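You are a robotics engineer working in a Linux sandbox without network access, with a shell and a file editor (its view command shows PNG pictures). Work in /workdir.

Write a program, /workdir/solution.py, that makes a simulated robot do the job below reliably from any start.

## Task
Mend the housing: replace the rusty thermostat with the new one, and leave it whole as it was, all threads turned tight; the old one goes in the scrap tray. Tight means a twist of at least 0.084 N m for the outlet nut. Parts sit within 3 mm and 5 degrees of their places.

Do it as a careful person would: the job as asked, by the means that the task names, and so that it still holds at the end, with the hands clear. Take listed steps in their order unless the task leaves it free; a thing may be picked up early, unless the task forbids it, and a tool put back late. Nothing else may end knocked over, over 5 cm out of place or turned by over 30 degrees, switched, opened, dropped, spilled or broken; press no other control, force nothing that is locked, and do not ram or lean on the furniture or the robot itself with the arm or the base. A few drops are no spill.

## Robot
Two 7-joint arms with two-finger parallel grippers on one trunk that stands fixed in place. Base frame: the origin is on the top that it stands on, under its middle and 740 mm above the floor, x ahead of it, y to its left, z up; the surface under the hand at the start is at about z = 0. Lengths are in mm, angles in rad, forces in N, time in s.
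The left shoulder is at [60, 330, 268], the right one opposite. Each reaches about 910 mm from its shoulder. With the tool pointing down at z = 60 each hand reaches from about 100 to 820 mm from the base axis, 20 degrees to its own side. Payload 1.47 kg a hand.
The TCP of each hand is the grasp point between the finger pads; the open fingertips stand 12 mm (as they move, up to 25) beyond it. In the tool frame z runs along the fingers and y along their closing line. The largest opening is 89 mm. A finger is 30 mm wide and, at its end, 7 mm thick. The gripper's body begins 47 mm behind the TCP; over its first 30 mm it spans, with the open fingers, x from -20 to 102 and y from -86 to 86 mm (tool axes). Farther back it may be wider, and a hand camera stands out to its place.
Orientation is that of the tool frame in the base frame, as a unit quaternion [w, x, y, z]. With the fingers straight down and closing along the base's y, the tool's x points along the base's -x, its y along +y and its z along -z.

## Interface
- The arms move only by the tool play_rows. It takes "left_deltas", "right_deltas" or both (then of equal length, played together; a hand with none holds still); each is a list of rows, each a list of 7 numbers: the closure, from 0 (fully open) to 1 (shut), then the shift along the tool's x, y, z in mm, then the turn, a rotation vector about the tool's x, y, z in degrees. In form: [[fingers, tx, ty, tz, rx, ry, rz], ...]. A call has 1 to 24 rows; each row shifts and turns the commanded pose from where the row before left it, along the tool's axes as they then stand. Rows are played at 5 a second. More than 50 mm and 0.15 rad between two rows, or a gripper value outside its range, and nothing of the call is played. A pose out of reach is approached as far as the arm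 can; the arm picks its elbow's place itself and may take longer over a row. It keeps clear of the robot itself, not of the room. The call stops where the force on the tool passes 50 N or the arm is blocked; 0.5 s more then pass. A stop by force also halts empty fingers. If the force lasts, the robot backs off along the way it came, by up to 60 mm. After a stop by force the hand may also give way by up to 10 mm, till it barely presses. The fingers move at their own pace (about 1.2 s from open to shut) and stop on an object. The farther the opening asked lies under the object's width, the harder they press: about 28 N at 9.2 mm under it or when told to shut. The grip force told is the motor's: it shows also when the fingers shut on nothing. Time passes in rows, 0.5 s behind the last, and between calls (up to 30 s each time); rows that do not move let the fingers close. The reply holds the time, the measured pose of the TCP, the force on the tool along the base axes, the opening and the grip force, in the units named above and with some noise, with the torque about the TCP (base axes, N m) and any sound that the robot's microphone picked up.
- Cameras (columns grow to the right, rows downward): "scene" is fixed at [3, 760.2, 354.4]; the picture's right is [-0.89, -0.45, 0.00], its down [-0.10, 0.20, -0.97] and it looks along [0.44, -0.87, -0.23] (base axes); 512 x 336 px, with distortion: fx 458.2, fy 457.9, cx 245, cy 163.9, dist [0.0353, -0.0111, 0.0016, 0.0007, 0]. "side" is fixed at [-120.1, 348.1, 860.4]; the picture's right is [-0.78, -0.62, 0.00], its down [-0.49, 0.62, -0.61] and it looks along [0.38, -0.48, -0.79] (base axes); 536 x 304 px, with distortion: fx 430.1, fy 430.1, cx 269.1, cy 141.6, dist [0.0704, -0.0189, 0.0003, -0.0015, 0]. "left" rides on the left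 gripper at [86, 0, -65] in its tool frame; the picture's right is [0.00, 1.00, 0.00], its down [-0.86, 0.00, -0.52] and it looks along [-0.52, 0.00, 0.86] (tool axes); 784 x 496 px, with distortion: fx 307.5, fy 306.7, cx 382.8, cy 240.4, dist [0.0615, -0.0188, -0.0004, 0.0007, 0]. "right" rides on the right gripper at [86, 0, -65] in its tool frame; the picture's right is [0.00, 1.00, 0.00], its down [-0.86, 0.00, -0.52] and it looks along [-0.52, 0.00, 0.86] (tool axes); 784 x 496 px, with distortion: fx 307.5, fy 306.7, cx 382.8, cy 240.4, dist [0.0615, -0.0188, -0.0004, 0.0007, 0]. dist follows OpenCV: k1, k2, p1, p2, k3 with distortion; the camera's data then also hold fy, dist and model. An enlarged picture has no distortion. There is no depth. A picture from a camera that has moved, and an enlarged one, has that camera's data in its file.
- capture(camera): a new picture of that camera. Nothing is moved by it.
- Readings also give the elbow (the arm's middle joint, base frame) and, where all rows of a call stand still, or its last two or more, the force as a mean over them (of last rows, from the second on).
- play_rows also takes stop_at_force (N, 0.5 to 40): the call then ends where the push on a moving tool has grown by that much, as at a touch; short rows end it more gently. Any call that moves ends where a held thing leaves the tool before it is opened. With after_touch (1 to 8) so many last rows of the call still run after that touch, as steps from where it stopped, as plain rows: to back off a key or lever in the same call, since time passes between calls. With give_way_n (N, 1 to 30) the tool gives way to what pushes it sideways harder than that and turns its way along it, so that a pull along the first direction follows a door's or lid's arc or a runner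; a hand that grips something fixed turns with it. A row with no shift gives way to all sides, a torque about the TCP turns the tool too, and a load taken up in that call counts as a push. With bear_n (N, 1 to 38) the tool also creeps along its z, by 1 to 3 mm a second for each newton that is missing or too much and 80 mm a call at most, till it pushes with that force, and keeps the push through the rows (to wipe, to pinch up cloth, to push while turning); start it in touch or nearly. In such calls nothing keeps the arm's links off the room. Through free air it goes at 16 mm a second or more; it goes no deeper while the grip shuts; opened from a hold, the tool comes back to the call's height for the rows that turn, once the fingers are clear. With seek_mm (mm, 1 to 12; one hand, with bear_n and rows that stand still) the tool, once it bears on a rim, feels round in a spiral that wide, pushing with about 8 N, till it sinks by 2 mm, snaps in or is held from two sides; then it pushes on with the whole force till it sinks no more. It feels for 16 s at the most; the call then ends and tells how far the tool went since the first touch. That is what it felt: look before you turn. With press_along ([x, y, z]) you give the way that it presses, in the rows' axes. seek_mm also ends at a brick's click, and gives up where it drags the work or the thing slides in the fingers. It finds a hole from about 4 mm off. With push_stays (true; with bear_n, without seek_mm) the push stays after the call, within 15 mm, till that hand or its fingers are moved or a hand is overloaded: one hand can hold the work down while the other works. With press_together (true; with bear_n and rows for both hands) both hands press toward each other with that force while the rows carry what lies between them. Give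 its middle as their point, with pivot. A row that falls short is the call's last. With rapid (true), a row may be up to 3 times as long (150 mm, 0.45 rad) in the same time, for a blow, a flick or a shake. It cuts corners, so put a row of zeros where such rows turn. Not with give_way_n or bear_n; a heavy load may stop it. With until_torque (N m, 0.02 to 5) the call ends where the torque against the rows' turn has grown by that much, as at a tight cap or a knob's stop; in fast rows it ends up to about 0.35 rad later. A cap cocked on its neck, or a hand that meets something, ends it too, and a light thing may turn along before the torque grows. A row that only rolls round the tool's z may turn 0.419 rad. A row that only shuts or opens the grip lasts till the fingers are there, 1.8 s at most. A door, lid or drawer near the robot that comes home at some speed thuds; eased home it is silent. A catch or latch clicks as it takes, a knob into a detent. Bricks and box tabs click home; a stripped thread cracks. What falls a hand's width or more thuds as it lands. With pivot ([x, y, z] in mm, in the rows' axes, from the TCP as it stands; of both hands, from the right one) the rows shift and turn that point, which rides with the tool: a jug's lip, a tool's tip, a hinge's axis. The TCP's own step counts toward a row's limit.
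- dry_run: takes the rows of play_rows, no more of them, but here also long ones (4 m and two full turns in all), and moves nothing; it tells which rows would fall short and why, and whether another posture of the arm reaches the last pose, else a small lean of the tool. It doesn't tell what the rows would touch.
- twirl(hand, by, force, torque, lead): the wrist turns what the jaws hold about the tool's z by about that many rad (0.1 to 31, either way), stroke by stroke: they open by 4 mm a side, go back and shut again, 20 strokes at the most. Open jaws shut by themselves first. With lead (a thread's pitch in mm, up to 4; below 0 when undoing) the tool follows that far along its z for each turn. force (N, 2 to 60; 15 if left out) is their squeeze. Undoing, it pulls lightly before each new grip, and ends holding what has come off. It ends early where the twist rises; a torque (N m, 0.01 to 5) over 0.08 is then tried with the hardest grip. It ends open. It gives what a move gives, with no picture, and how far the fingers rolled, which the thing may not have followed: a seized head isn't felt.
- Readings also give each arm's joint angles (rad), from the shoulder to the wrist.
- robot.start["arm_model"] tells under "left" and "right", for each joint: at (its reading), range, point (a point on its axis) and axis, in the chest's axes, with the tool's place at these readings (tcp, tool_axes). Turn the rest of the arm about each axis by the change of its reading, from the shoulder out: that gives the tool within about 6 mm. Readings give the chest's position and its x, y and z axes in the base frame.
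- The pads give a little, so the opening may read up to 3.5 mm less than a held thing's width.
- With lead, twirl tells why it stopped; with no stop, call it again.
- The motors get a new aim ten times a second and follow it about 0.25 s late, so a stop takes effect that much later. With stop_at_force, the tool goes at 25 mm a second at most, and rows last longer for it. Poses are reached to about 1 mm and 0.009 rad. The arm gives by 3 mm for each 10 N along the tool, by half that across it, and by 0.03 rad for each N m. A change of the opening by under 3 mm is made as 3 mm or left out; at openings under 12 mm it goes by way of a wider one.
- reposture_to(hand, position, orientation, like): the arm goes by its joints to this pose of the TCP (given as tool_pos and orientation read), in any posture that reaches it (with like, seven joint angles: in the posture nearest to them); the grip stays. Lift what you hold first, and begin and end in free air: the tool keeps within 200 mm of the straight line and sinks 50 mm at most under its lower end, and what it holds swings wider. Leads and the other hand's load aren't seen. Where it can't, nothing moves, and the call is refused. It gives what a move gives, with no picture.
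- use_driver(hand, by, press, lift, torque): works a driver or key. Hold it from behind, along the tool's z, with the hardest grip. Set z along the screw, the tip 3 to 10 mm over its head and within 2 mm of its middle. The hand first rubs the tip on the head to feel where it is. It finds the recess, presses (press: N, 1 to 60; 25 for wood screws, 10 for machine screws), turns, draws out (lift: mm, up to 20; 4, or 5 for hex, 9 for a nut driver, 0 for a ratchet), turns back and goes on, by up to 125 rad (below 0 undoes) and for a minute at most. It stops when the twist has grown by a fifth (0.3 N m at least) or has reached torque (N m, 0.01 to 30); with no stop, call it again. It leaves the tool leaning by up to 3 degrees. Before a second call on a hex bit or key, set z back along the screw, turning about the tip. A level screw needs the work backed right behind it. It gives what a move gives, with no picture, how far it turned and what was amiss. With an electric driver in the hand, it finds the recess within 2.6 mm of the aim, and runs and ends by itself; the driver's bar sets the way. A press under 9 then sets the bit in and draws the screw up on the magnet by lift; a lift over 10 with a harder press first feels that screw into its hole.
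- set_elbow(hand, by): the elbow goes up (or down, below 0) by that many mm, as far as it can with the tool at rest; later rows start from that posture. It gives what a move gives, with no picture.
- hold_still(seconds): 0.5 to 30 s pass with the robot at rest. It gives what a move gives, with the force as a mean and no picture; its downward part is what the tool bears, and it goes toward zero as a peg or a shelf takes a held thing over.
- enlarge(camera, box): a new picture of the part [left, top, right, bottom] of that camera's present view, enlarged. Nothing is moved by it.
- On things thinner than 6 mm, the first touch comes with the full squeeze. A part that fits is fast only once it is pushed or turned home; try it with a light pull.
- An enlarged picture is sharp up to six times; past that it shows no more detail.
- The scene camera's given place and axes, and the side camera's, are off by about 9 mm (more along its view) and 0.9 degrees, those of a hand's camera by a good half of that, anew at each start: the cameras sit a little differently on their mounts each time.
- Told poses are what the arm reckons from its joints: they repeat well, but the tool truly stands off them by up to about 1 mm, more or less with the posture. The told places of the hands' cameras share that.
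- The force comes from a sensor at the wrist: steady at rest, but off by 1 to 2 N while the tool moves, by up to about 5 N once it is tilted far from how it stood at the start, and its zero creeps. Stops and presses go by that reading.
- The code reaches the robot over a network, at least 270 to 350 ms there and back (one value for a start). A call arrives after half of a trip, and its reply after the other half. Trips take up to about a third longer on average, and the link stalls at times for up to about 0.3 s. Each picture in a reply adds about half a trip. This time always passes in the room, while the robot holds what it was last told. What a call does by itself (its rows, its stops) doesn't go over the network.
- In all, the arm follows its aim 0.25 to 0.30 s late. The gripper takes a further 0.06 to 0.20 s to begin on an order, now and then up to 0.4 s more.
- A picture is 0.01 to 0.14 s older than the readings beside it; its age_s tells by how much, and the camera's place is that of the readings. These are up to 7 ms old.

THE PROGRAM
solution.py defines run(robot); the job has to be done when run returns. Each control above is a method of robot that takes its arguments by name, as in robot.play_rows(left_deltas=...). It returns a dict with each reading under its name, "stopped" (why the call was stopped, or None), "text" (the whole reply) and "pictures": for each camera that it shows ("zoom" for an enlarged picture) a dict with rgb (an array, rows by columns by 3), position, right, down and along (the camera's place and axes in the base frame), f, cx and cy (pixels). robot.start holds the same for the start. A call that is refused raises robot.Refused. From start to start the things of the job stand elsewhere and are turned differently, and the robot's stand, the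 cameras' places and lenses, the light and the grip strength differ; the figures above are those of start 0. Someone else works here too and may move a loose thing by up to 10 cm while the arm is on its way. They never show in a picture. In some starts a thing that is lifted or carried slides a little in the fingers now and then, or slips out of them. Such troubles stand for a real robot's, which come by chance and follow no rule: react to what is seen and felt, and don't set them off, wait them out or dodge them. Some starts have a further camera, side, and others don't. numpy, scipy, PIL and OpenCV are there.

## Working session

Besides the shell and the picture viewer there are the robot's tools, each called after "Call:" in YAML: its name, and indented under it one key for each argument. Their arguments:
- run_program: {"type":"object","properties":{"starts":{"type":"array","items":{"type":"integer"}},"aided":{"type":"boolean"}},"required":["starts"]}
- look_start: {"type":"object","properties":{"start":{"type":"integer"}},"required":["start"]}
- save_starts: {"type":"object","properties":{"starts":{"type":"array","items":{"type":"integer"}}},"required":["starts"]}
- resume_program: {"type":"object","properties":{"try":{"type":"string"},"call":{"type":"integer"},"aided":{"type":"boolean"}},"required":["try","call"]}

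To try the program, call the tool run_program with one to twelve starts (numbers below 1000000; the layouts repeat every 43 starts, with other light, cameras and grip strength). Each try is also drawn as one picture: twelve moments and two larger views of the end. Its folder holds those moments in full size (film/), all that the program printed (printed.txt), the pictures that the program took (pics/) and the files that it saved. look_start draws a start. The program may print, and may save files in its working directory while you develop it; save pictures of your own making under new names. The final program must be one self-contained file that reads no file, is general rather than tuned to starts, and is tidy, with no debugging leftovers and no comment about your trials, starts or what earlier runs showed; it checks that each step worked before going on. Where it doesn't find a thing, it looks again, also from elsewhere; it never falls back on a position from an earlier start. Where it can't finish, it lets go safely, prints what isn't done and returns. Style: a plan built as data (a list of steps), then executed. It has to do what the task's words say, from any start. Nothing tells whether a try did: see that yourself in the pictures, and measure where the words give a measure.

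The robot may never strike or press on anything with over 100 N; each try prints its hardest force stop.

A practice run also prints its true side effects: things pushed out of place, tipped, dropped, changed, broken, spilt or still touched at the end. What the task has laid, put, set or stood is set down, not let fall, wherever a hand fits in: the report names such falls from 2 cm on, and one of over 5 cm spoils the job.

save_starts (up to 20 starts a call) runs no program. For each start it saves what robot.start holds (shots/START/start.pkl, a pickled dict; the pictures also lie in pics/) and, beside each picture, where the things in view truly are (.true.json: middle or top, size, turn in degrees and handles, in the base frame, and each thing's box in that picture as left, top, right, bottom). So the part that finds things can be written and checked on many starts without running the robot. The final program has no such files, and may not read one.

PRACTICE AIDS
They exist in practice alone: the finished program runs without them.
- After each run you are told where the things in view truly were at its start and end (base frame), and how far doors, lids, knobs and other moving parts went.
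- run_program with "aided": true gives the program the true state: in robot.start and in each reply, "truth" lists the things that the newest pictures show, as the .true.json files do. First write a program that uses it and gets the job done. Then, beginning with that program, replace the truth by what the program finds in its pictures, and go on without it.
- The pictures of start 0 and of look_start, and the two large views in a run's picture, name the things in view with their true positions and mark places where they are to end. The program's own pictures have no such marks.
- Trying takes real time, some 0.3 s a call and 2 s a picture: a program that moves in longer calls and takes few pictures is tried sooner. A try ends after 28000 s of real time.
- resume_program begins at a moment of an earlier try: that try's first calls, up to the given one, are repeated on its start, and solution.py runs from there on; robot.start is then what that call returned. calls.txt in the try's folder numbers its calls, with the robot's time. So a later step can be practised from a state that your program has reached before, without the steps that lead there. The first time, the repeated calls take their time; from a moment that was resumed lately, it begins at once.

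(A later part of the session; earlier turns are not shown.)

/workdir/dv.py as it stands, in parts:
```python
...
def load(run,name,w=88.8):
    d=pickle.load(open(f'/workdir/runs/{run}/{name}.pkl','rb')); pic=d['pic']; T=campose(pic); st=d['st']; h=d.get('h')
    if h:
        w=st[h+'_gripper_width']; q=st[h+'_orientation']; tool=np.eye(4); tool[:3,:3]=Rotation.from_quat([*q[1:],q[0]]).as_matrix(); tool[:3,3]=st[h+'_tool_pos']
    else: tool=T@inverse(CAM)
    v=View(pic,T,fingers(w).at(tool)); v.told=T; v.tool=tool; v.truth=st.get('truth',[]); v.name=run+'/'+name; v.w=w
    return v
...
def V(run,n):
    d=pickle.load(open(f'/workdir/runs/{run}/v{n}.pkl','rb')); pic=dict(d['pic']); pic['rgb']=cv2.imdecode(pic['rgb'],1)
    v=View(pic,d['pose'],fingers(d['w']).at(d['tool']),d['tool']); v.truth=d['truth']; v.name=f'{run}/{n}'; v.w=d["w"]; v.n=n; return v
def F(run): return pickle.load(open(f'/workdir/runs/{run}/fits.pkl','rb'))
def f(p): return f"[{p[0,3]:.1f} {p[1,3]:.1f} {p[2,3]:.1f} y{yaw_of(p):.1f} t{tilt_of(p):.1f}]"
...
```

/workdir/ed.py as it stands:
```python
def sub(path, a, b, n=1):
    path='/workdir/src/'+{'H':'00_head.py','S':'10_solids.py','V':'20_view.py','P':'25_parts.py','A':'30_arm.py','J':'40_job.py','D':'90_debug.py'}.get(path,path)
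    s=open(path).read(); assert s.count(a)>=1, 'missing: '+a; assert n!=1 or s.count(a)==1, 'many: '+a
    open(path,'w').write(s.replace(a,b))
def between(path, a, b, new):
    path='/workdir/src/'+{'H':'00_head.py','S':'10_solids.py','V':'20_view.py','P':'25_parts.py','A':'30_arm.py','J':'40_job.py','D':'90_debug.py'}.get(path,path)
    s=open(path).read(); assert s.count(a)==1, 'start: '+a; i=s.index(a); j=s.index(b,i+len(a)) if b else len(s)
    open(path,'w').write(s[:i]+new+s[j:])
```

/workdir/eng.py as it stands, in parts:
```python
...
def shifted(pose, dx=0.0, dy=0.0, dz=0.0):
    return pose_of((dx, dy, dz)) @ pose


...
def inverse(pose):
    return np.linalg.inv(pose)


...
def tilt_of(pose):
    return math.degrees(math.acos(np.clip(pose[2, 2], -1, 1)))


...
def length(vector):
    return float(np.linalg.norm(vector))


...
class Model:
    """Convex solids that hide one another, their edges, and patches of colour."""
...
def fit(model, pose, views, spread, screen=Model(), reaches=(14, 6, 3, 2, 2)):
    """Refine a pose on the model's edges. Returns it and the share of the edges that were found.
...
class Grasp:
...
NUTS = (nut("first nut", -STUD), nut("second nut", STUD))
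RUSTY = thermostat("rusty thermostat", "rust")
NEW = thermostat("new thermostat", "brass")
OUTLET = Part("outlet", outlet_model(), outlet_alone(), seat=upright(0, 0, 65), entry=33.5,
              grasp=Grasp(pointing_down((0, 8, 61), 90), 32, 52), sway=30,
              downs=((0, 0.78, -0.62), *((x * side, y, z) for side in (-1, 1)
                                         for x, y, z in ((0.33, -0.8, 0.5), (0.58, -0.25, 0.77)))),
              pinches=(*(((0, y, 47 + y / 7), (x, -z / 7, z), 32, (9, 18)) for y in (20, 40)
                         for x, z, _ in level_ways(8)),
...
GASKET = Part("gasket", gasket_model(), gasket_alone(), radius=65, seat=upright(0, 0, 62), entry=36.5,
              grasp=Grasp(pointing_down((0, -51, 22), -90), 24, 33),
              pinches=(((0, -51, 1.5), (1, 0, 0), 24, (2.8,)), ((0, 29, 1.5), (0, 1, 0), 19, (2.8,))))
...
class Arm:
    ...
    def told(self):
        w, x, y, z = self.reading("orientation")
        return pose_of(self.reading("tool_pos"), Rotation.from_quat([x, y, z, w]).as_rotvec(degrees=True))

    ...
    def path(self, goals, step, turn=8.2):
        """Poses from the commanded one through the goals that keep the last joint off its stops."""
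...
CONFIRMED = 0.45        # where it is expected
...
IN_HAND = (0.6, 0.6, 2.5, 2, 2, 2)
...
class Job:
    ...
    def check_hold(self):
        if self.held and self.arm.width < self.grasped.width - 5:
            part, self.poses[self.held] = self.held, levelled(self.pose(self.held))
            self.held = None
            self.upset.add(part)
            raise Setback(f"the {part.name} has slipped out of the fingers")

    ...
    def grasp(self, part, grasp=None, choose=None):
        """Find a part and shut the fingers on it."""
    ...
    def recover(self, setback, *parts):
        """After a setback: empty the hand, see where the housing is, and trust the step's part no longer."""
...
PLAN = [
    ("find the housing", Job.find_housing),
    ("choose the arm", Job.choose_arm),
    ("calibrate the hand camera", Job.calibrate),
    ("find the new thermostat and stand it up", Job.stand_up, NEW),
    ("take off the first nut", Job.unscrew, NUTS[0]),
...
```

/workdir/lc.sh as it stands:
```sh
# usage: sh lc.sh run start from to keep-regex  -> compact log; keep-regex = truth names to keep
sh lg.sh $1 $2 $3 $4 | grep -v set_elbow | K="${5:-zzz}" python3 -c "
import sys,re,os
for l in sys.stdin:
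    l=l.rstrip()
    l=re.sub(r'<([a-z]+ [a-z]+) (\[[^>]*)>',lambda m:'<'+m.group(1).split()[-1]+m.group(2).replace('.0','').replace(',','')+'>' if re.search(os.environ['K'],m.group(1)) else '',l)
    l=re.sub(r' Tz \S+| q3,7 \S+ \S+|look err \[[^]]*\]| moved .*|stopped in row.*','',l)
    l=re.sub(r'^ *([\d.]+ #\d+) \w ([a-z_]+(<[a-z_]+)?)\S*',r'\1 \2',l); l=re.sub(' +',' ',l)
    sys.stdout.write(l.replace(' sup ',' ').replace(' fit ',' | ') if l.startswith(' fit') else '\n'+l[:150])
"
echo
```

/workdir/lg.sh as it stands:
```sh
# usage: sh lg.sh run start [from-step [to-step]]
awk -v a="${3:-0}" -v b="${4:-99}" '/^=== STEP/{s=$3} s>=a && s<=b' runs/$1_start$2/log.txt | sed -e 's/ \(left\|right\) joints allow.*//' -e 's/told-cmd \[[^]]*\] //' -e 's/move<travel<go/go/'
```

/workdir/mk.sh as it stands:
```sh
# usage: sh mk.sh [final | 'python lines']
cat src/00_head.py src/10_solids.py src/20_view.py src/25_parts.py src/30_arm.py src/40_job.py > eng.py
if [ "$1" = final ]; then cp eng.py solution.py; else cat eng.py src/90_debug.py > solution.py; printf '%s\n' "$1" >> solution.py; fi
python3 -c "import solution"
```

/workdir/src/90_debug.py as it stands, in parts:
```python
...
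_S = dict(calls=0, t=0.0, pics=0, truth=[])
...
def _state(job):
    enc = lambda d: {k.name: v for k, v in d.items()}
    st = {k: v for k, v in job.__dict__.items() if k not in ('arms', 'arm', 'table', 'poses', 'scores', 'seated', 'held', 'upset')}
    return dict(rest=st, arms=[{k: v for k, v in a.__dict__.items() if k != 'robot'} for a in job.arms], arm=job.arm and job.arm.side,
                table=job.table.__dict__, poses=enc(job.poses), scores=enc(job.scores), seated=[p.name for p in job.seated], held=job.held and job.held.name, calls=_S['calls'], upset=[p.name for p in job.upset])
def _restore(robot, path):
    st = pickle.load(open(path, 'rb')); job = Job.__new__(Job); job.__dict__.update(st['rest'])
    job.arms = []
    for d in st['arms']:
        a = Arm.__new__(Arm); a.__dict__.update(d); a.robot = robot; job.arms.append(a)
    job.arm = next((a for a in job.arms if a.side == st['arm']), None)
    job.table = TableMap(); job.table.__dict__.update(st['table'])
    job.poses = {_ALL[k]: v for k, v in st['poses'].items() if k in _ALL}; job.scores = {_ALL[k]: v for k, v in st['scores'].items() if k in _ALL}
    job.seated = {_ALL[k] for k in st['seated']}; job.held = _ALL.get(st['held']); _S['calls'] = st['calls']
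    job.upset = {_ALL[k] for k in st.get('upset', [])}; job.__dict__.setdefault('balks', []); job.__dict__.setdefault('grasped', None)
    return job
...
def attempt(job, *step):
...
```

View /tmp/o.png

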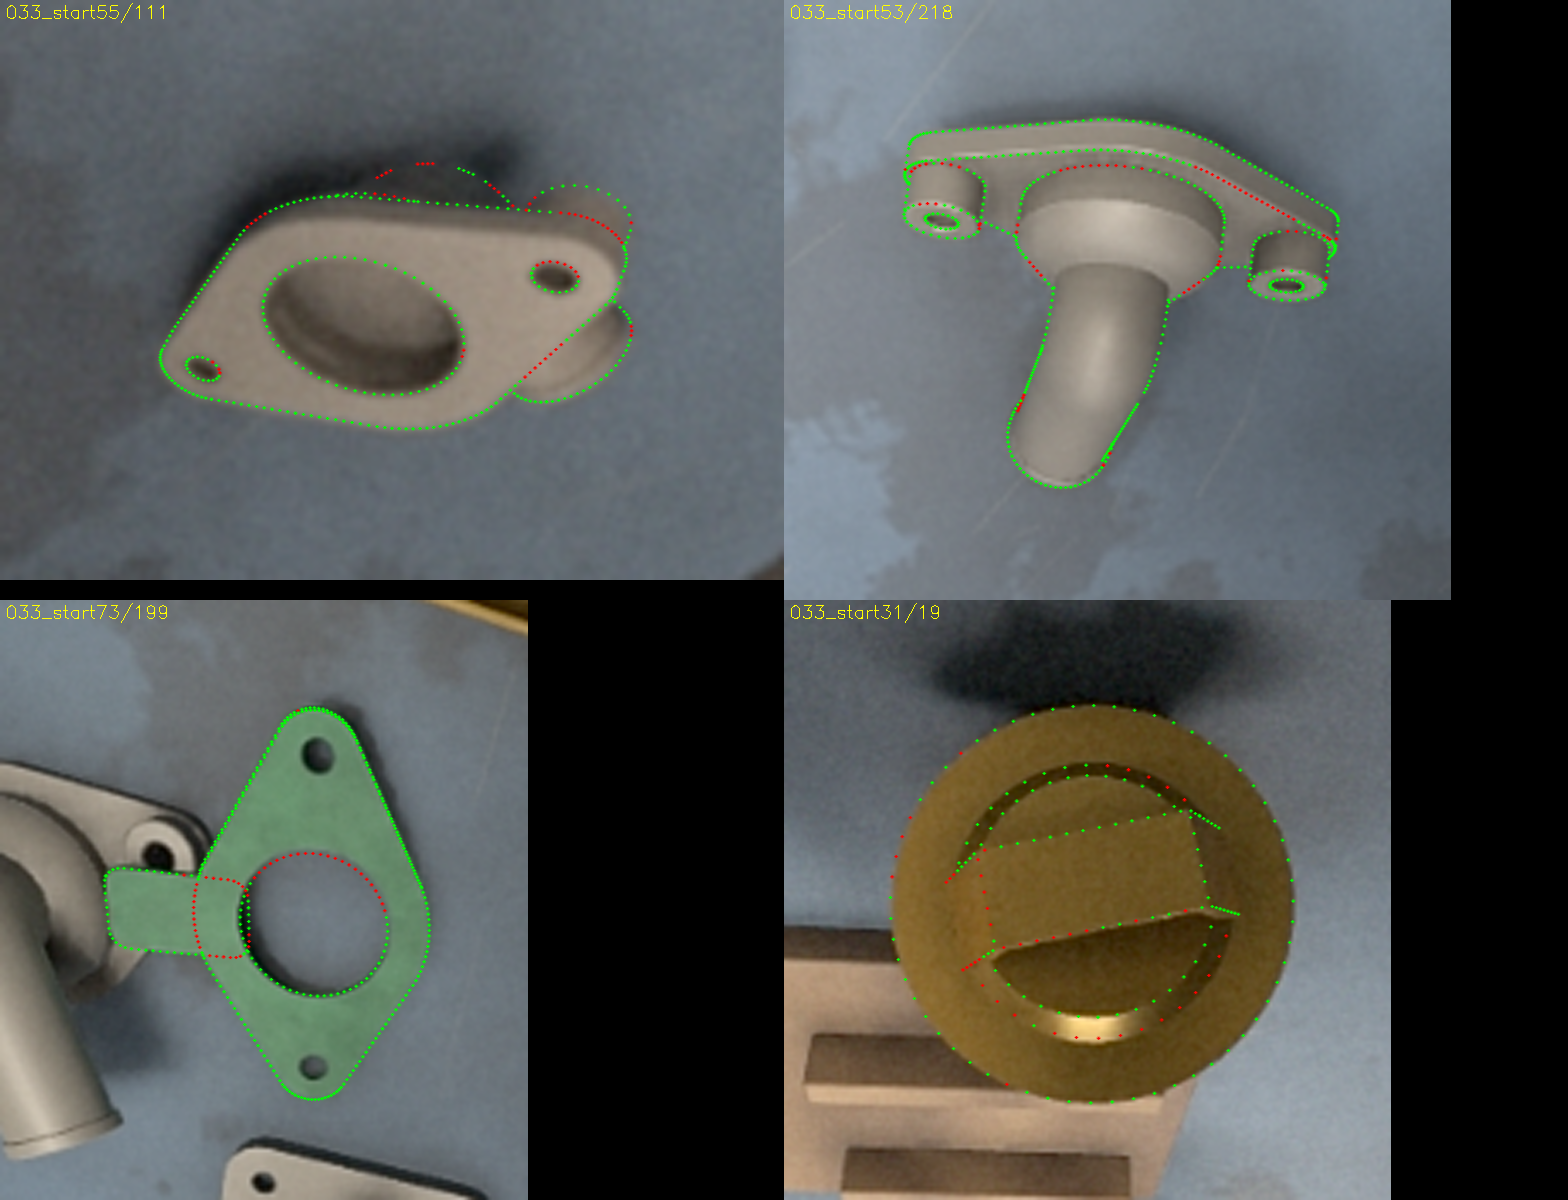

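```bash
cd /workdir; cat > t23.py <<'E'
from dv import *
import glob,os,sys
ALL={p.name:p for p in (*NUTS,OUTLET,GASKET,RUSTY,NEW)}
n=0
for run in sorted(os.path.basename(r) for r in glob.glob('runs/033_start*'))+['021_start29','021_start7']:
    try: fits=F(run)
    except Exception as e: print(run,'nofits'); continue
    for vn,name,p,s,known in fits:
        if name not in ALL: continue
        part=ALL[name]
        d=pickle.load(open(f'/workdir/runs/{run}/v{vn}.pkl','rb'))
        if abs(d['w']-part.grasp.width)>4 or known[2,3]<20 or length((inverse(d['tool'])@known)[:3,3])>90: continue
        if np.allclose(tilt_of(known),0,atol=1e-6): continue
        v=V(run,vn); n+=1
        R=[fit(part.model,shifted(known,dz=-sl),[v],IN_HAND,Model(),(6,4,3,2,2)) for sl in (0,6,12)]
        pose,sup=max(R,key=lambda r:r[1]-0.007*abs(r[0][2,3]-known[2,3]))
        acc=sup>=(CONFIRMED if pose[2,3]<known[2,3]+3 else 0.7)
        dn=pose[:3,3]-known[:3,3]; do=p[:3,3]-known[:3,3]
        if length(dn)>1.5 or length(do)>1.5 or not acc or sup<0.55:
            print(run,vn,name,'old',do,round(s,2),'new',dn,round(sup,2),'tilt %.1f'%tilt_of(pose),acc,[(round(r[0][2,3]-known[2,3],1),round(r[1],2)) for r in R])
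print(n)
E
time python3 t23.py 2>&1 | sed 's/np.float64//g' | cut -c1-200
```

```text
021_start29 111 gasket old [-0.92 -0.23 -1.85] 0.66 new [-0.93 -0.22 -1.85] 0.71 tilt 2.3 True [((-1.8), 0.71), ((-1.9), 0.71), ((-7.0), 0.31)]
021_start29 169 gasket old [ 0.31  0.02 -2.63] 0.7 new [ 0.31  0.01 -2.64] 0.73 tilt 2.8 True [((-2.6), 0.73), ((-2.6), 0.73), ((-2.6), 0.73)]
021_start29 190 outlet old [ -1.97   0.31 -16.19] 0.48 new [ -3.    -0.05 -15.17] 0.88 tilt 0.3 True [((1.8), 0.18), ((-11.6), 0.38), ((-15.2), 0.88)]
021_start29 190 outlet old [-3.   -0.05 -9.17] 0.85 new [-3.   -0.05 -9.17] 0.88 tilt 0.3 True [((-5.6), 0.38), ((-9.2), 0.88), ((-9.2), 0.88)]
021_start7 69 second nut old [ 0.05 -0.06  1.97] 0.65 new [ 0.1  -0.06  1.92] 0.71 tilt 0.0 True [((1.9), 0.71), ((-8.9), 0.3), ((-9.6), 0.3)]
021_start7 136 rusty thermostat old [-0.17 -0.12 -6.64] 0.88 new [-0.1  -0.05 -6.25] 0.95 tilt 0.6 True [((-6.3), 0.95), ((-6.8), 0.93), ((-7.3), 0.89)]
021_start7 244 outlet old [ 0.04 -2.79 -0.69] 0.88 new [ 0.04 -2.79 -0.7 ] 0.9 tilt 3.9 True [((-0.7), 0.9), ((-0.7), 0.9), ((-0.7), 0.9)]
021_start7 266 first nut old [-0.01 -0.07  1.62] 0.74 new [ 0.02 -0.05  1.57] 0.82 tilt 0.3 True [((1.6), 0.82), ((-9.3), 0.37), ((-10.2), 0.39)]
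44
real	0m8.526s
user	0m10.935s
sys	0m0.577s
```

```bash
cd /workdir; ls runs | tr '\n' ' ' | tail -c 900; echo; python3 - <<'E'
from dv import *
for r in F('033_start50'):
    if 125<r[0]<150: print(r[0],r[1],f(r[2]),round(r[3],2),f(r[4]))
E
grep -n "def follow_hold" -A16 src_033/40_job.py
```

```text
3 012_start30 012_start31 012_start32 012_start7 012_start8 013_start0 013_start10 013_start7 014_start0 014_start10 014_start3 014_start7 015_start0 015_start10 015_start5 015_start7 016_start0 017_start1 017_start11 017_start2 017_start4 017_start5 017_start6 017_start8 017_start9 018_start0 018_start1 018_start11 018_start2 018_start4 018_start6 019_start1 019_start11 019_start4 019_start45 019_start48 019_start51 019_start52 019_start56 020_start20 020_start31 021_start14 021_start16 021_start17 021_start20 021_start22 021_start27 021_start28 021_start29 021_start31 021_start32 021_start48 021_start7 022_start14 023_start20 024_start14 025_start20 026_start14 027_start20 028_start20 029_start14 030_start14 031_start27 032_start27 033_start16 033_start20 033_start22 033_start31 033_start50 033_start53 033_start55 033_start61 033_start64 033_start67 033_start69 033_start73 034_start27 
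127 model [549.3 29.5 0.2 y-0.3 t0.1] 0.94 [549.4 29.5 0.0 y-0.4 t0.0]
127 rusty thermostat [549.4 29.6 35.2 y-0.5 t0.0] 0.74 [549.3 29.6 35.2 y-0.3 t0.0]
130 model [548.8 30.1 0.0 y-0.3 t0.0] 0.97 [549.3 29.5 0.0 y-0.3 t0.0]
130 rusty thermostat [549.1 30.0 36.3 y-0.4 t0.0] 0.72 [548.8 30.1 35.0 y-0.5 t0.0]
137 model [871.4 58.5 -0.9 y-0.3 t0.1] 0.97 [871.7 57.9 0.0 y-0.4 t0.0]
140 model [837.0 24.2 59.3 y-155.4 t0.9] 0.56 [837.1 24.3 49.2 y-155.6 t0.4]
148 model [405.3 -195.6 34.8 y-155.6 t0.5] 0.79 [405.5 -195.5 45.0 y-155.9 t0.1]
136:    def follow_hold(self, view):
137-        """Measure how the held part sits in the hand."""
138-        self.check_hold()
139-        pose = self.follow(self.held, view, view.tool @ self.hold, IN_HAND)
140-        if pose is None:
141-            pose = self.follow(self.held, view, shifted(view.tool @ self.hold, dz=-6), IN_HAND)
142-        if pose is not None and mismatch(self.held, pose, view.tool @ self.hold).max() > 0.5:
143-            self.hold = inverse(view.tool) @ pose
144-
145-    def check_hold(self):
146-        if self.held and self.arm.width < self.held.width - 5:
147-            part, self.poses[self.held] = self.held, levelled(self.pose(self.held))
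148-            self.held = None
149-            raise Setback(f"the {part.name} has slipped out of the fingers")
150-
151-    # ---- moving about
152-
```

```bash
cd /workdir; cat > t23.py <<'E'
from dv import *
import glob,os,sys,re
n=0
for run in sorted(os.path.basename(r) for r in glob.glob('runs/033_start*')):
    fits=F(run); steps=[(int(m[2]),int(m[1])) for m in re.finditer(r'=== STEP (\d+) .* after call (\d+)',open(f'runs/{run}/log.txt').read())]
    for vn,name,p,s,known in fits:
        if name!='model': continue
        st=max(i for c,i in steps if c<vn)
        part={3:NEW,4:NUTS[0],5:NUTS[0],6:OUTLET,7:GASKET,8:RUSTY,9:NEW,10:GASKET,11:OUTLET,12:NUTS[0],13:NUTS[0]}.get(st)
        if part is None: continue
        d=pickle.load(open(f'/workdir/runs/{run}/v{vn}.pkl','rb'))
        if abs(d['w']-part.grasp.width)>4 or known[2,3]<20 or length((inverse(d['tool'])@known)[:3,3])>90: continue
        v=V(run,vn); n+=1
        R=[fit(part.model,shifted(known,dz=-sl),[v],IN_HAND,Model(),(6,4,3,2,2)) for sl in (0,6,12)]
        pose,sup=max(R,key=lambda r:r[1]-0.007*abs(r[0][2,3]-known[2,3]))
        acc=sup>=(CONFIRMED if pose[2,3]<known[2,3]+3 else 0.7)
        dn=pose[:3,3]-known[:3,3]; do=p[:3,3]-known[:3,3]
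        if length(dn)>1.5 or length(do)>1.5 or not acc or sup<0.55:
            print(run,vn,part.name,'old',do,round(s,2),'new',dn,round(sup,2),'tilt %.1f'%tilt_of(pose),acc,[(round(r[0][2,3]-known[2,3],1),round(r[1],2)) for r in R])
print(n)
E
time python3 t23.py 2>&1 | sed 's/np.float64//g' | cut -c1-200
```

```text
033_start16 236 first nut old [-0.37 -0.48  0.92] 0.36 new [-0.78 -0.68  0.5 ] 0.39 tilt 1.7 False [((0.5), 0.39), ((-1.6), 0.39), ((-11.1), 0.2)]
033_start16 236 first nut old [-0.14  0.06  6.32] 0.37 new [-0.62 -0.17  4.42] 0.39 tilt 1.8 False [((4.4), 0.39), ((-5.1), 0.2), ((-15.4), 0.08)]
033_start20 64 first nut old [-0.12 -0.15 -2.39] 0.66 new [-0.17 -0.08 -2.26] 0.66 tilt 0.4 True [((-2.3), 0.66), ((-2.7), 0.65), ((-13.6), 0.33)]
033_start22 260 first nut old [-0.13 -0.03  0.22] 0.48 new [-0.07  0.01  0.21] 0.5 tilt 0.9 True [((0.2), 0.5), ((-9.5), 0.23), ((-11.5), 0.21)]
033_start50 116 gasket old [ 0.78  0.87 -2.87] 0.74 new [ 0.78  0.86 -2.87] 0.74 tilt 4.9 True [((-2.9), 0.74), ((-1.2), 0.59), ((-14.0), 0.24)]
033_start50 140 rusty thermostat old [-0.08 -0.11 10.17] 0.56 new [-0.5  -0.16 -0.48] 0.96 tilt 0.5 True [((-0.1), 0.96), ((-0.5), 0.96), ((-1.0), 0.95)]
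033_start50 148 rusty thermostat old [ -0.22  -0.12 -10.17] 0.79 new [ -0.23  -0.12 -10.24] 0.79 tilt 0.5 True [((1.7), 0.57), ((-10.2), 0.79), ((-10.7), 0.77)]
033_start73 172 new thermostat old [-0.51  0.19 -5.6 ] 0.81 new [-0.51  0.09 -5.87] 0.83 tilt 0.3 True [((-5.5), 0.82), ((-5.7), 0.8), ((-5.9), 0.83)]
194
real	0m29.335s
user	0m42.135s
sys	0m0.763s
```

```bash
cd /workdir; cat >> src/90_debug.py <<'E'
def _slipped(part, step, last=99, seated=None):
    def go(job):
        arm = job.arm; arm.readings.update(arm.robot.start); arm.command = arm.told(); arm.error = np.zeros(6); arm.opening = 0
        job.seated.discard(part); job.held, job.hold, job.grasped = part, inverse(part.grasp.tool), part.grasp
        try: job.check_hold()
        except Setback as e:
            print('setback', e)
            job.recover(e, part)
        for s in PLAN[step:last + 1]:
            if not attempt(job, *s): print('NOT DONE'); break
    return go
E
sh lc.sh 033 55 6 6 water | head -40 | cut -c1-170; sh mk.sh "_RESUME=('/workdir/runs/033_start55/state6.pkl',6); _EXPERIMENT=_slipped(OUTLET,6,6)"
```

```text
=== STEP 6 take off the outlet after call 80 t 261.8 cpu 26
265.2 #81 go<locate [500.8 30.3 205.0 y-27.5 t0.0] F [-0.3, -0.1, -0.4] w 52.4
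 #82 <outlet[501 46 102] 0 0>  | model [500.9 29.8 0.1 y-0.8 t0.1] 0.84 | outlet [500.9 29.8 64.9 y-0.8 t0.1] 0.77
274.4 #84 go<grasp [501.1 37.8 171.2 y89.1 t0.0] F [-0.1, -0.1, -0.7] w 52.4
 #85 <outlet[501 46 102] 0 0>  | model [500.7 29.9 -0.1 y-0.6 t0.0] 0.82 | outlet [500.7 30.0 64.8 y-0.8 t0.1] 0.78
276.4 #86 move<grasp [500.9 37.9 162.8 y89.2 t0.0] F [0.3, 0.3, -0.1] w 52.4
279.3 #87 feel<grasp [500.8 38.0 125.8 y89.2 t0.0] F [0.3, 0.0, -0.2] w 52.4
280.9 #88 grip<grasp [500.8 38.0 125.8 y89.2 t0.0] F [-0.1, 0.5, -0.5] w 32.0
282.4 #89 feel<lift [500.9 38.0 137.8 y89.2 t0.0] F [-0.1, 0.1, -2.1] w 32.0
 #91 <outlet[501 46 114] -1 0>  | model [500.7 29.9 0.0 y-0.7 t0.2] 0.83 | gasket [501.7 31.1 62.0 y-1.4 t0.1] 0.55
 #93 <outlet[501 46 114] -1 0>  | model [500.6 29.9 -0.0 y-0.7 t0.2] 0.85 | gasket [501.4 30.8 62.0 y-1.2 t0.1] 0.70
 #95 <outlet[501 46 114] -1 0>  | model [500.7 29.9 0.1 y-0.6 t0.1] 0.78 | gasket [501.0 30.4 62.0 y-1.0 t0.1] 0.87
312.8 #96 feel<lift [500.9 38.0 151.8 y89.2 t0.0] F [-0.1, 0.1, -2.4] w 32.0
 #98 <outlet[501 46 128] -1 0>  | model [500.6 29.7 0.2 y-0.7 t0.3] 0.83 | gasket [501.0 30.3 62.0 y-1.0 t0.3] 0.83
324.0 #99 feel<lift [500.9 38.0 165.8 y89.2 t0.0] F [0.3, 0.2, -2.3] w 32.0
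326.2 #100 go<set_down [496.6 -48.9 205.1 y137.8 t0.2] F [-0.1, 0.1, -0.2] w 0.0 
setback (take off the outlet): the outlet has slipped out of the fingers
327.7 #101 grip<free_hand [496.6 -48.9 205.1 y137.8 t0.2] F [0.1, 0.1, -0.2] w 11.9
329.4 #102 go<locate [500.6 29.8 205.0 y137.8 t0.0] F [0.1, -0.2, -0.2] w 11.9
 #103 <outlet[533 -200 26] 0 141>  | model [500.7 29.6 0.3 y-0.8 t0.1] 0.85
331.8 #104 go<locate [502.7 -54.3 205.0 y137.7 t0.1] F [0.2, 0.3, -0.2] w 11.9
 #105 <outlet[533 -200 26] 0 141>  | model [489.5 -154.0 0.1 y-99.7 t0.1] 0.08 | model [526.6 26.9 -0.6 y-134.4 t0.0] 0.29 | model [492.9 -152.6 0.6 y-105.0 t0.0] 0.08 | 
336.1 #106 go<locate [502.7 -54.3 300.0 y-148.0 t0.0] F [0.3, 0.0, -0.5] w 11.9
 #107 <outlet[533 -200 26] 0 141>  | model [514.6 -215.6 -0.9 y-53.6 t0.0] 0.28 | model [507.8 -197.4 -0.3 y-33.3 t0.2] 0.24 | model [514.9 -211.0 0.3 y-15.3 t0.2] 0.28 |
341.1 #108 go<locate [500.7 29.7 340.0 y109.3 t0.0] F [0.2, 0.1, -0.5] w 11.9
 #109 <outlet[533 -200 26] 0 141>  | model [665.4 273.5 0.5 y40.6 t0.0] 0.24 | model [652.1 267.1 2.8 y24.7 t0.1] 0.24 | model [525.6 263.0 1.0 y-22.1 t0.0] 0.18
346.2 #110 go<locate [500.8 29.6 340.0 y-140.8 t0.0] F [0.1, 0.2, -0.2] w 11.9
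 #111 <outlet[533 -200 26] 0 141>  | model [513.0 -209.9 0.8 y-39.8 t0.2] 0.35 | model [296.3 264.0 -0.3 y-21.5 t0.0] 0.18 | model [369.6 268.5 0.1 y33.8 t0.0] 0.20
351.6 #112 go<locate [500.8 29.7 340.0 y-30.8 t0.1] F [0.2, 0.2, -0.5] w 11.9
 #113 <outlet[533 -200 26] 0 141>  | model [538.3 -207.4 -0.3 y-54.9 t0.1] 0.26 | model [676.6 271.9 1.0 y31.8 t0.0] 0.24 | model [528.9 -199.4 -1.4 y-27.9 t0.1] 0.23
360.2 #115 go<locate [346.5 -96.3 340.0 y109.2 t0.0] F [0.3, 0.0, -0.2] w 11.9
 #116 <outlet[533 -200 26] 0 141>  | model [671.6 269.5 1.8 y36.9 t0.1] 0.27 | model [677.0 278.3 -4.3 y36.1 t0.1] 0.27 | model [395.4 255.9 0.4 y18.6 t0.0] 0.20
365.4 #117 go<locate [346.4 -96.3 340.0 y-140.8 t0.0] F [0.1, -0.1, -0.3] w 11.9
 #118 <outlet[533 -200 26] 0 141>  | model [524.9 -207.3 -0.3 y-42.1 t0.1] 0.22 | model [-108.1 92.7 1.7 y70.8 t0.0] 0.16 | model [588.7 -413.0 1.6 y146.2 t0.1] 0.22
370.5 #119 go<locate [346.5 -96.3 340.0 y-30.8 t0.0] F [0.0, 0.3, -0.1] w 11.9
 #121 <outlet[533 -200 26] 0 141>  | model [318.3 -402.5 2.8 y151.7 t0.1] 0.13 | model [239.1 -397.6 1.8 y-159.9 t0.0] 0.12 | model [174.8 -386.9 1.4 y-178.2 t0.0] 0.10
setback (take off the outlet): the outlet is nowhere to be seen
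374.5 #122 grip<free_hand [346.1 -96.4 340.4 y-30.8 t0.1] F [0.0, 0.0, -0.5] w 24.1
377.0 #123 go<locate [500.8 29.7 205.0 y-30.8 t0.0] F [0.2, 0.3, -0.9] w 24.1Traceback (most recent call last):
  File "<string>", line 8, in <module>
    sys.stdout.write(l.replace(' sup ',' ').replace(' fit ',' | ') if l.startswith(' fit') else '\n'+l[:150])
    ~~~~~~~~~~~~~~~~^^^^^^^^^^^^^^^^^^^^^^^^^^^^^^^^^^^^^^^^^^^^^^^^^^^^^^^^^^^^^^^^^^^^^^^^^^^^^^^^^^^^^^^^^
BrokenPipeError: [Errno 32] Broken pipe
```

Call:
resume_program:
  try: "033_start55"
  call: 100
  aided: true

```text
start 55: the program ran to its end; ended at 330 s after 3 calls; force stops 0; side effects: none; picture: runs/035_start55/film.png
truly, at the start (base frame, mm): new thermostat middle [340.0, 107.0, 21.0], turned 100.0 degrees; outlet gasket middle [500.0, 18.0, 64.0], turned 0.0 degrees; water outlet middle [500.0, 46.0, 102.0], turned 0.0 degrees; outlet nut middle [451.0, 30.0, 90.0], turned 0.0 degrees; outlet nut middle [549.0, 30.0, 90.0], turned 0.0 degrees; scrap tray top [820.0, 60.0, 4.0], turned 0.0 degrees; thermostat leaflet middle [480.0, 331.0, 133.0], turned 1.0 degrees; spares board middle [210.0, 40.0, 17.0], turned 0.0 degrees; thermostat housing middle [500.0, 26.0, 49.0], turned 0.0 degrees
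truly, at the end (base frame, mm): new thermostat middle [340.0, 107.0, 21.0], turned 100.0 degrees; outlet gasket middle [501.0, 19.0, 64.0], turned 0.0 degrees; water outlet middle [533.0, -200.0, 26.0], turned 0.0 degrees; outlet nut middle [605.0, -79.0, 5.0], turned 165.0 degrees; outlet nut middle [420.0, 156.0, 5.0], turned -118.0 degrees; rusty thermostat middle [500.0, 30.0, 56.0], turned 0.0 degrees; scrap tray top [820.0, 60.0, 4.0], turned 0.0 degrees; thermostat housing middle [500.0, 26.0, 49.0], turned 0.0 degrees; thermostat leaflet middle [480.0, 331.0, 133.0], turned 1.0 degrees; spares board middle [210.0, 40.0, 17.0], turned 0.0 degrees; scrap tray middle [820.0, 60.0, 15.0], turned 0.0 degrees
setback the outlet has slipped out of the fingers
_pickle.PicklingError: Can't pickle <class '<run_path>.Grasp'>: import of module '<run_path>' failed
END 329.4 83 pics 1 cpu 1.943263462
```

```bash
cd /workdir; cat > e3.py <<'E'
from ed import *
sub('D',"'held', 'upset')}","'held', 'upset', 'grasped')}")
sub('D',"upset=[p.name for p in job.upset])","upset=[p.name for p in job.upset], grasped=job.grasped and dict(job.grasped.__dict__))")
sub('D',"job.__dict__.setdefault('grasped', None)","job.grasped = Grasp(**st['grasped']) if st.get('grasped') else None")
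sub('D',"def _slipped(part, step, last=99, seated=None):\n    def go(job):\n","def _slipped(part, step, call, last=99):\n    def go(job):\n        _S['calls'] = call\n")
E
python3 e3.py; sh mk.sh "_RESUME=('/workdir/runs/033_start55/state6.pkl',6); _EXPERIMENT=_slipped(OUTLET,6,100,6)"
```

```text
(no output)
```

Call:
resume_program:
  try: "033_start55"
  call: 100
  aided: true

```text
start 55: the program ran to its end; ended at 1410 s after 341 calls; force stops 0; side effects: none; picture: runs/036_start55/film.png
truly, at the start (base frame, mm): new thermostat middle [340.0, 107.0, 21.0], turned 100.0 degrees; outlet gasket middle [500.0, 18.0, 64.0], turned 0.0 degrees; water outlet middle [500.0, 46.0, 102.0], turned 0.0 degrees; outlet nut middle [451.0, 30.0, 90.0], turned 0.0 degrees; outlet nut middle [549.0, 30.0, 90.0], turned 0.0 degrees; scrap tray top [820.0, 60.0, 4.0], turned 0.0 degrees; thermostat leaflet middle [480.0, 331.0, 133.0], turned 1.0 degrees; spares board middle [210.0, 40.0, 17.0], turned 0.0 degrees; thermostat housing middle [500.0, 26.0, 49.0], turned 0.0 degrees
truly, at the end (base frame, mm): new thermostat middle [340.0, 107.0, 21.0], turned 100.0 degrees; outlet gasket middle [501.0, 19.0, 64.0], turned 0.0 degrees; water outlet middle [369.0, -87.0, 26.0], turned -152.0 degrees; outlet nut middle [605.0, -79.0, 5.0], turned 165.0 degrees; outlet nut middle [420.0, 156.0, 5.0], turned -118.0 degrees; rusty thermostat middle [500.0, 30.0, 56.0], turned 0.0 degrees; scrap tray top [820.0, 60.0, 4.0], turned 0.0 degrees; thermostat housing middle [500.0, 26.0, 49.0], turned 0.0 degrees; spares board middle [210.0, 40.0, 17.0], turned 0.0 degrees; thermostat leaflet middle [480.0, 331.0, 133.0], turned 1.0 degrees
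setback (take off the outlet): the outlet is nowhere to be seen
setback (take off the outlet): the outlet is nowhere to be seen
setback (take off the outlet): the outlet is nowhere to be seen
NOT DONE
END 1409.4 441 pics 115 cpu 463.526314908
```

```bash
cd /workdir; sh lc.sh 036 55 0 99 water 2>/dev/null| sed 's/ | model[^|]*//g' | head -70 | cut -c1-190
```

```text
setback the outlet has slipped out of the fingers
327.7 #101 grip<free_hand [496.1 -49.0 205.0 y137.7 t0.2] F [0.1, 0.1, -0.2] w 11.9
329.4 #102 go<locate [500.8 30.3 205.0 y137.7 t0.0] F [0.1, 0.1, -0.3] w 11.9
 #103 <outlet[533 -200 26] 0 141> 
=== STEP 6 take off the outlet after call 103 t 329.4 cpu 1
332.8 #104 go<search [502.2 -54.5 205.0 y137.7 t0.1] F [0.1, 0.1, -0.3] w 60.5
 #105 <outlet[533 -200 26] 0 141> | model [491.0 14.2 2.0 y144.8 t13.7] 0.19| model [495.3 -33.6 -3.9 y-58.6 t16.2] 0.11| model [507.0 9.4 1.3 y-129.1 t11.9] 0.35| model [540.3 4.5 -0.1 y32.
339.0 #106 go<close_views [451.5 9.8 160.0 y-140.0 t0.0] F [0.2, 0.1, -0.3] w 59.8
340.1 #107 feel<travel [451.5 9.8 154.3 y-140.0 t0.0] F [0.3, 0.1, -0.2] w 60.5
 #108 <outlet[533 -200 26] 0 141> 
344.4 #109 feel<close_views [496.5 -43.8 154.4 y-140.0 t0.0] F [0.1, -0.1, -0.4] w 60.5
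 #110 <outlet[533 -200 26] 0 141> 
349.2 #111 go<search [502.2 -54.4 300.0 y-148.0 t0.1] F [0.2, 0.0, -0.4] w 60.5
 #112 <outlet[533 -200 26] 0 141> | model [498.3 -182.9 0.9 y-76.8 t3.2] 0.19| model [507.5 17.2 -2.5 y-115.1 t11.2] 0.24| model [532.6 -178.2 -3.0 y99.8 t8.9] 0.13| model [496.6 -155.4 1.0 
363.9 #113 go<close_views [480.7 -165.1 160.0 y-160.0 t0.1] F [0.2, 0.0, -0.6] w 60.5
365.2 #114 feel<travel [480.7 -165.1 147.0 y-160.0 t0.1] F [0.0, 0.1, -0.5] w 60.5
 #115 <outlet[533 -200 26] 0 141> 
369.6 #116 feel<close_views [504.6 -230.9 147.0 y-160.0 t0.0] F [0.3, 0.1, -0.2] w 60.5
 #117 <outlet[533 -200 26] 0 141> | model [503.3 -179.0 4.3 y-113.9 t8.9] 0.09| model [529.4 -202.9 -1.0 y66.1 t6.1] 0.15| model [509.9 -189.7 1.7 y100.7 t1.6] 0.12| model [512.9 -162.9 -4.6
 dry 6 every row is in reach
 dry 8 every row is in reach
385.6 #120 go<turn_over [517.8 -169.1 158.0 y172.7 t133.3] F [-0.8, 0.3, -1.0] w 86.4
389.2 #121 feel<travel [517.8 -169.1 108.0 y172.7 t133.3] F [-0.7, 0.6, -0.9] w 86.4
 #122 <outlet[533 -200 26] 0 141>  | outlet [513.4 -177.7 51.3 y172.8 t141.1] 0.59
391.0 #123 move<close_on [517.1 -170.6 100.1 y172.8 t133.3] F [-0.5, 0.3, -1.1] w 86.4
393.9 #124 feel<close_on [516.5 -175.3 69.1 y172.8 t133.3] F [-0.6, 0.5, -0.5] w 86.4 
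setback (take off the outlet): the fingers met something on the way to the outlet
395.5 #125 grip<free_hand [516.5 -175.3 69.1 y172.8 t133.3] F [-0.4, 0.2, -1.3] w 88.7
399.6 #126 feel<free_hand [517.0 -172.3 129.1 y172.8 t133.3] F [-0.7, 0.5, -1.2] w 88.7
402.3 #127 go<locate [501.0 29.9 205.0 y172.8 t0.0] F [0.0, -0.1, -0.4] w 88.7
 #128 <outlet[533 -200 26] 0 141> 
406.2 #129 go<search [513.9 -177.4 205.0 y172.5 t0.0] F [0.0, 0.0, -0.3] w 59.8
 #130 <outlet[533 -200 26] 0 141> | model [501.1 -176.4 -4.3 y-121.9 t1.4] 0.21| model [533.5 -194.9 -4.8 y82.4 t15.4] 0.19| model [555.8 -188.0 -1.0 y161.3 t3.3] 0.18| model [527.6 -222.5 -
413.4 #131 go<close_views [490.6 -217.8 160.0 y-100.0 t0.0] F [0.2, 0.1, -0.1] w 59.8
414.4 #132 feel<travel [490.6 -217.8 157.6 y-100.0 t0.0] F [0.1, 0.0, -0.2] w 59.8
 #133 <outlet[533 -200 26] 0 141> 
418.7 #134 feel<close_views [559.5 -230.0 157.6 y-100.0 t0.0] F [0.2, 0.0, -0.2] w 59.8
 #135 <outlet[533 -200 26] 0 141> | model [532.5 -203.4 -3.3 y-71.1 t13.0] 0.16| model [520.8 -198.1 -9.3 y60.4 t8.5] 0.13| model [529.3 -163.8 -4.3 y109.9 t10.6] 0.14| model [502.8 -205.9 1
 dry 7 every row is in reach
 dry 9 every row is in reach
433.9 #138 go<turn_over [517.6 -169.7 158.6 y173.0 t133.4] F [-0.4, 0.4, -1.0] w 86.0
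436.8 #139 feel<travel [517.6 -169.7 108.6 y173.0 t133.4] F [-0.5, 0.5, -0.8] w 86.0
 #140 <outlet[533 -200 26] 0 141>  | outlet [512.6 -177.9 51.6 y173.2 t141.4] 0.63
438.6 #141 move<close_on [516.3 -170.7 100.5 y173.2 t133.1] F [-0.6, 0.3, -1.1] w 86.0
441.5 #142 feel<close_on [515.8 -175.6 68.9 y173.2 t133.1] F [-0.4, 1.2, 0.0] w 86.0 
setback (take off the outlet): the fingers met something on the way to the outlet
443.1 #143 grip<free_hand [515.8 -175.6 68.9 y173.2 t133.1] F [-0.7, 0.6, -0.6] w 88.7
447.1 #144 feel<free_hand [516.1 -172.6 128.9 y173.2 t133.1] F [-1.0, 0.5, -1.4] w 88.7
449.8 #145 go<locate [501.0 30.0 205.0 y173.1 t0.1] F [0.2, 0.3, -0.4] w 88.7
 #147 <outlet[533 -200 26] 0 141> 
455.4 #148 go<search [513.8 -177.7 205.0 y173.0 t0.0] F [0.2, 0.3, -0.5] w 59.8
 #149 <outlet[533 -200 26] 0 141> | model [500.9 -176.1 -4.6 y-121.4 t2.1] 0.22| model [531.8 -196.2 -2.6 y74.8 t13.4] 0.19| model [551.2 -192.0 -1.7 y167.8 t5.4] 0.17| model [529.3 -222.1 1
463.9 #150 go<close_views [490.6 -217.9 160.0 y-100.0 t0.1] F [0.4, 0.2, -0.6] w 59.8
465.0 #151 feel<travel [490.6 -217.9 158.0 y-100.0 t0.1] F [-0.1, 0.4, -0.4] w 59.8
 #152 <outlet[533 -200 26] 0 141> 
470.0 #153 feel<close_views [559.5 -230.0 157.9 y-100.0 t0.0] F [-0.2, 0.1, -0.6] w 59.8
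 #154 <outlet[533 -200 26] 0 141> | model [537.5 -194.8 3.7 y66.7 t8.1] 0.09| model [514.6 -203.8 -12.9 y52.6 t2.2] 0.13| model [529.5 -166.6 -6.2 y110.2 t13.6] 0.15| model [502.1 -206.7 0.9
 dry 7 every row is in reach
 dry 9 every row is in reach
483.3 #157 go<turn_over [517.7 -169.7 157.9 y173.0 t133.2] F [-0.7, 0.5, -1.1] w 86.0
486.2 #158 feel<travel [517.7 -169.7 107.9 y173.0 t133.2] F [-0.8, 0.5, -1.1] w 86.0
 #159 <outlet[533 -200 26] 0 141>  | outlet [512.7 -177.7 51.5 y173.2 t141.3] 0.64
487.9 #160 move<close_on [516.4 -170.6 100.4 y173.2 t133.2] F [-0.5, 0.3, -1.3] w 86.0
491.0 #161 feel<close_on [515.9 -175.4 68.8 y173.2 t133.2] F [-0.7, 0.4, -1.5] w 86.0 
setback (take off the outlet): the fingers met something on the way to the outlet
492.6 #162 grip<free_hand [515.9 -175.4 68.8 y173.2 t133.2] F [-0.4, 0.2, -0.6] w 88.7
496.6 #163 feel<free_hand [516.3 -172.5 128.8 y173.2 t133.2] F [-0.7, 0.5, -1.5] w 88.7
499.7 #164 go<locate [501.1 29.9 205.0 y173.2 t0.0] F [0.2, 0.0, -0.6] w 88.7
 #166 <outlet[532 -200 26] 0 141> 
```

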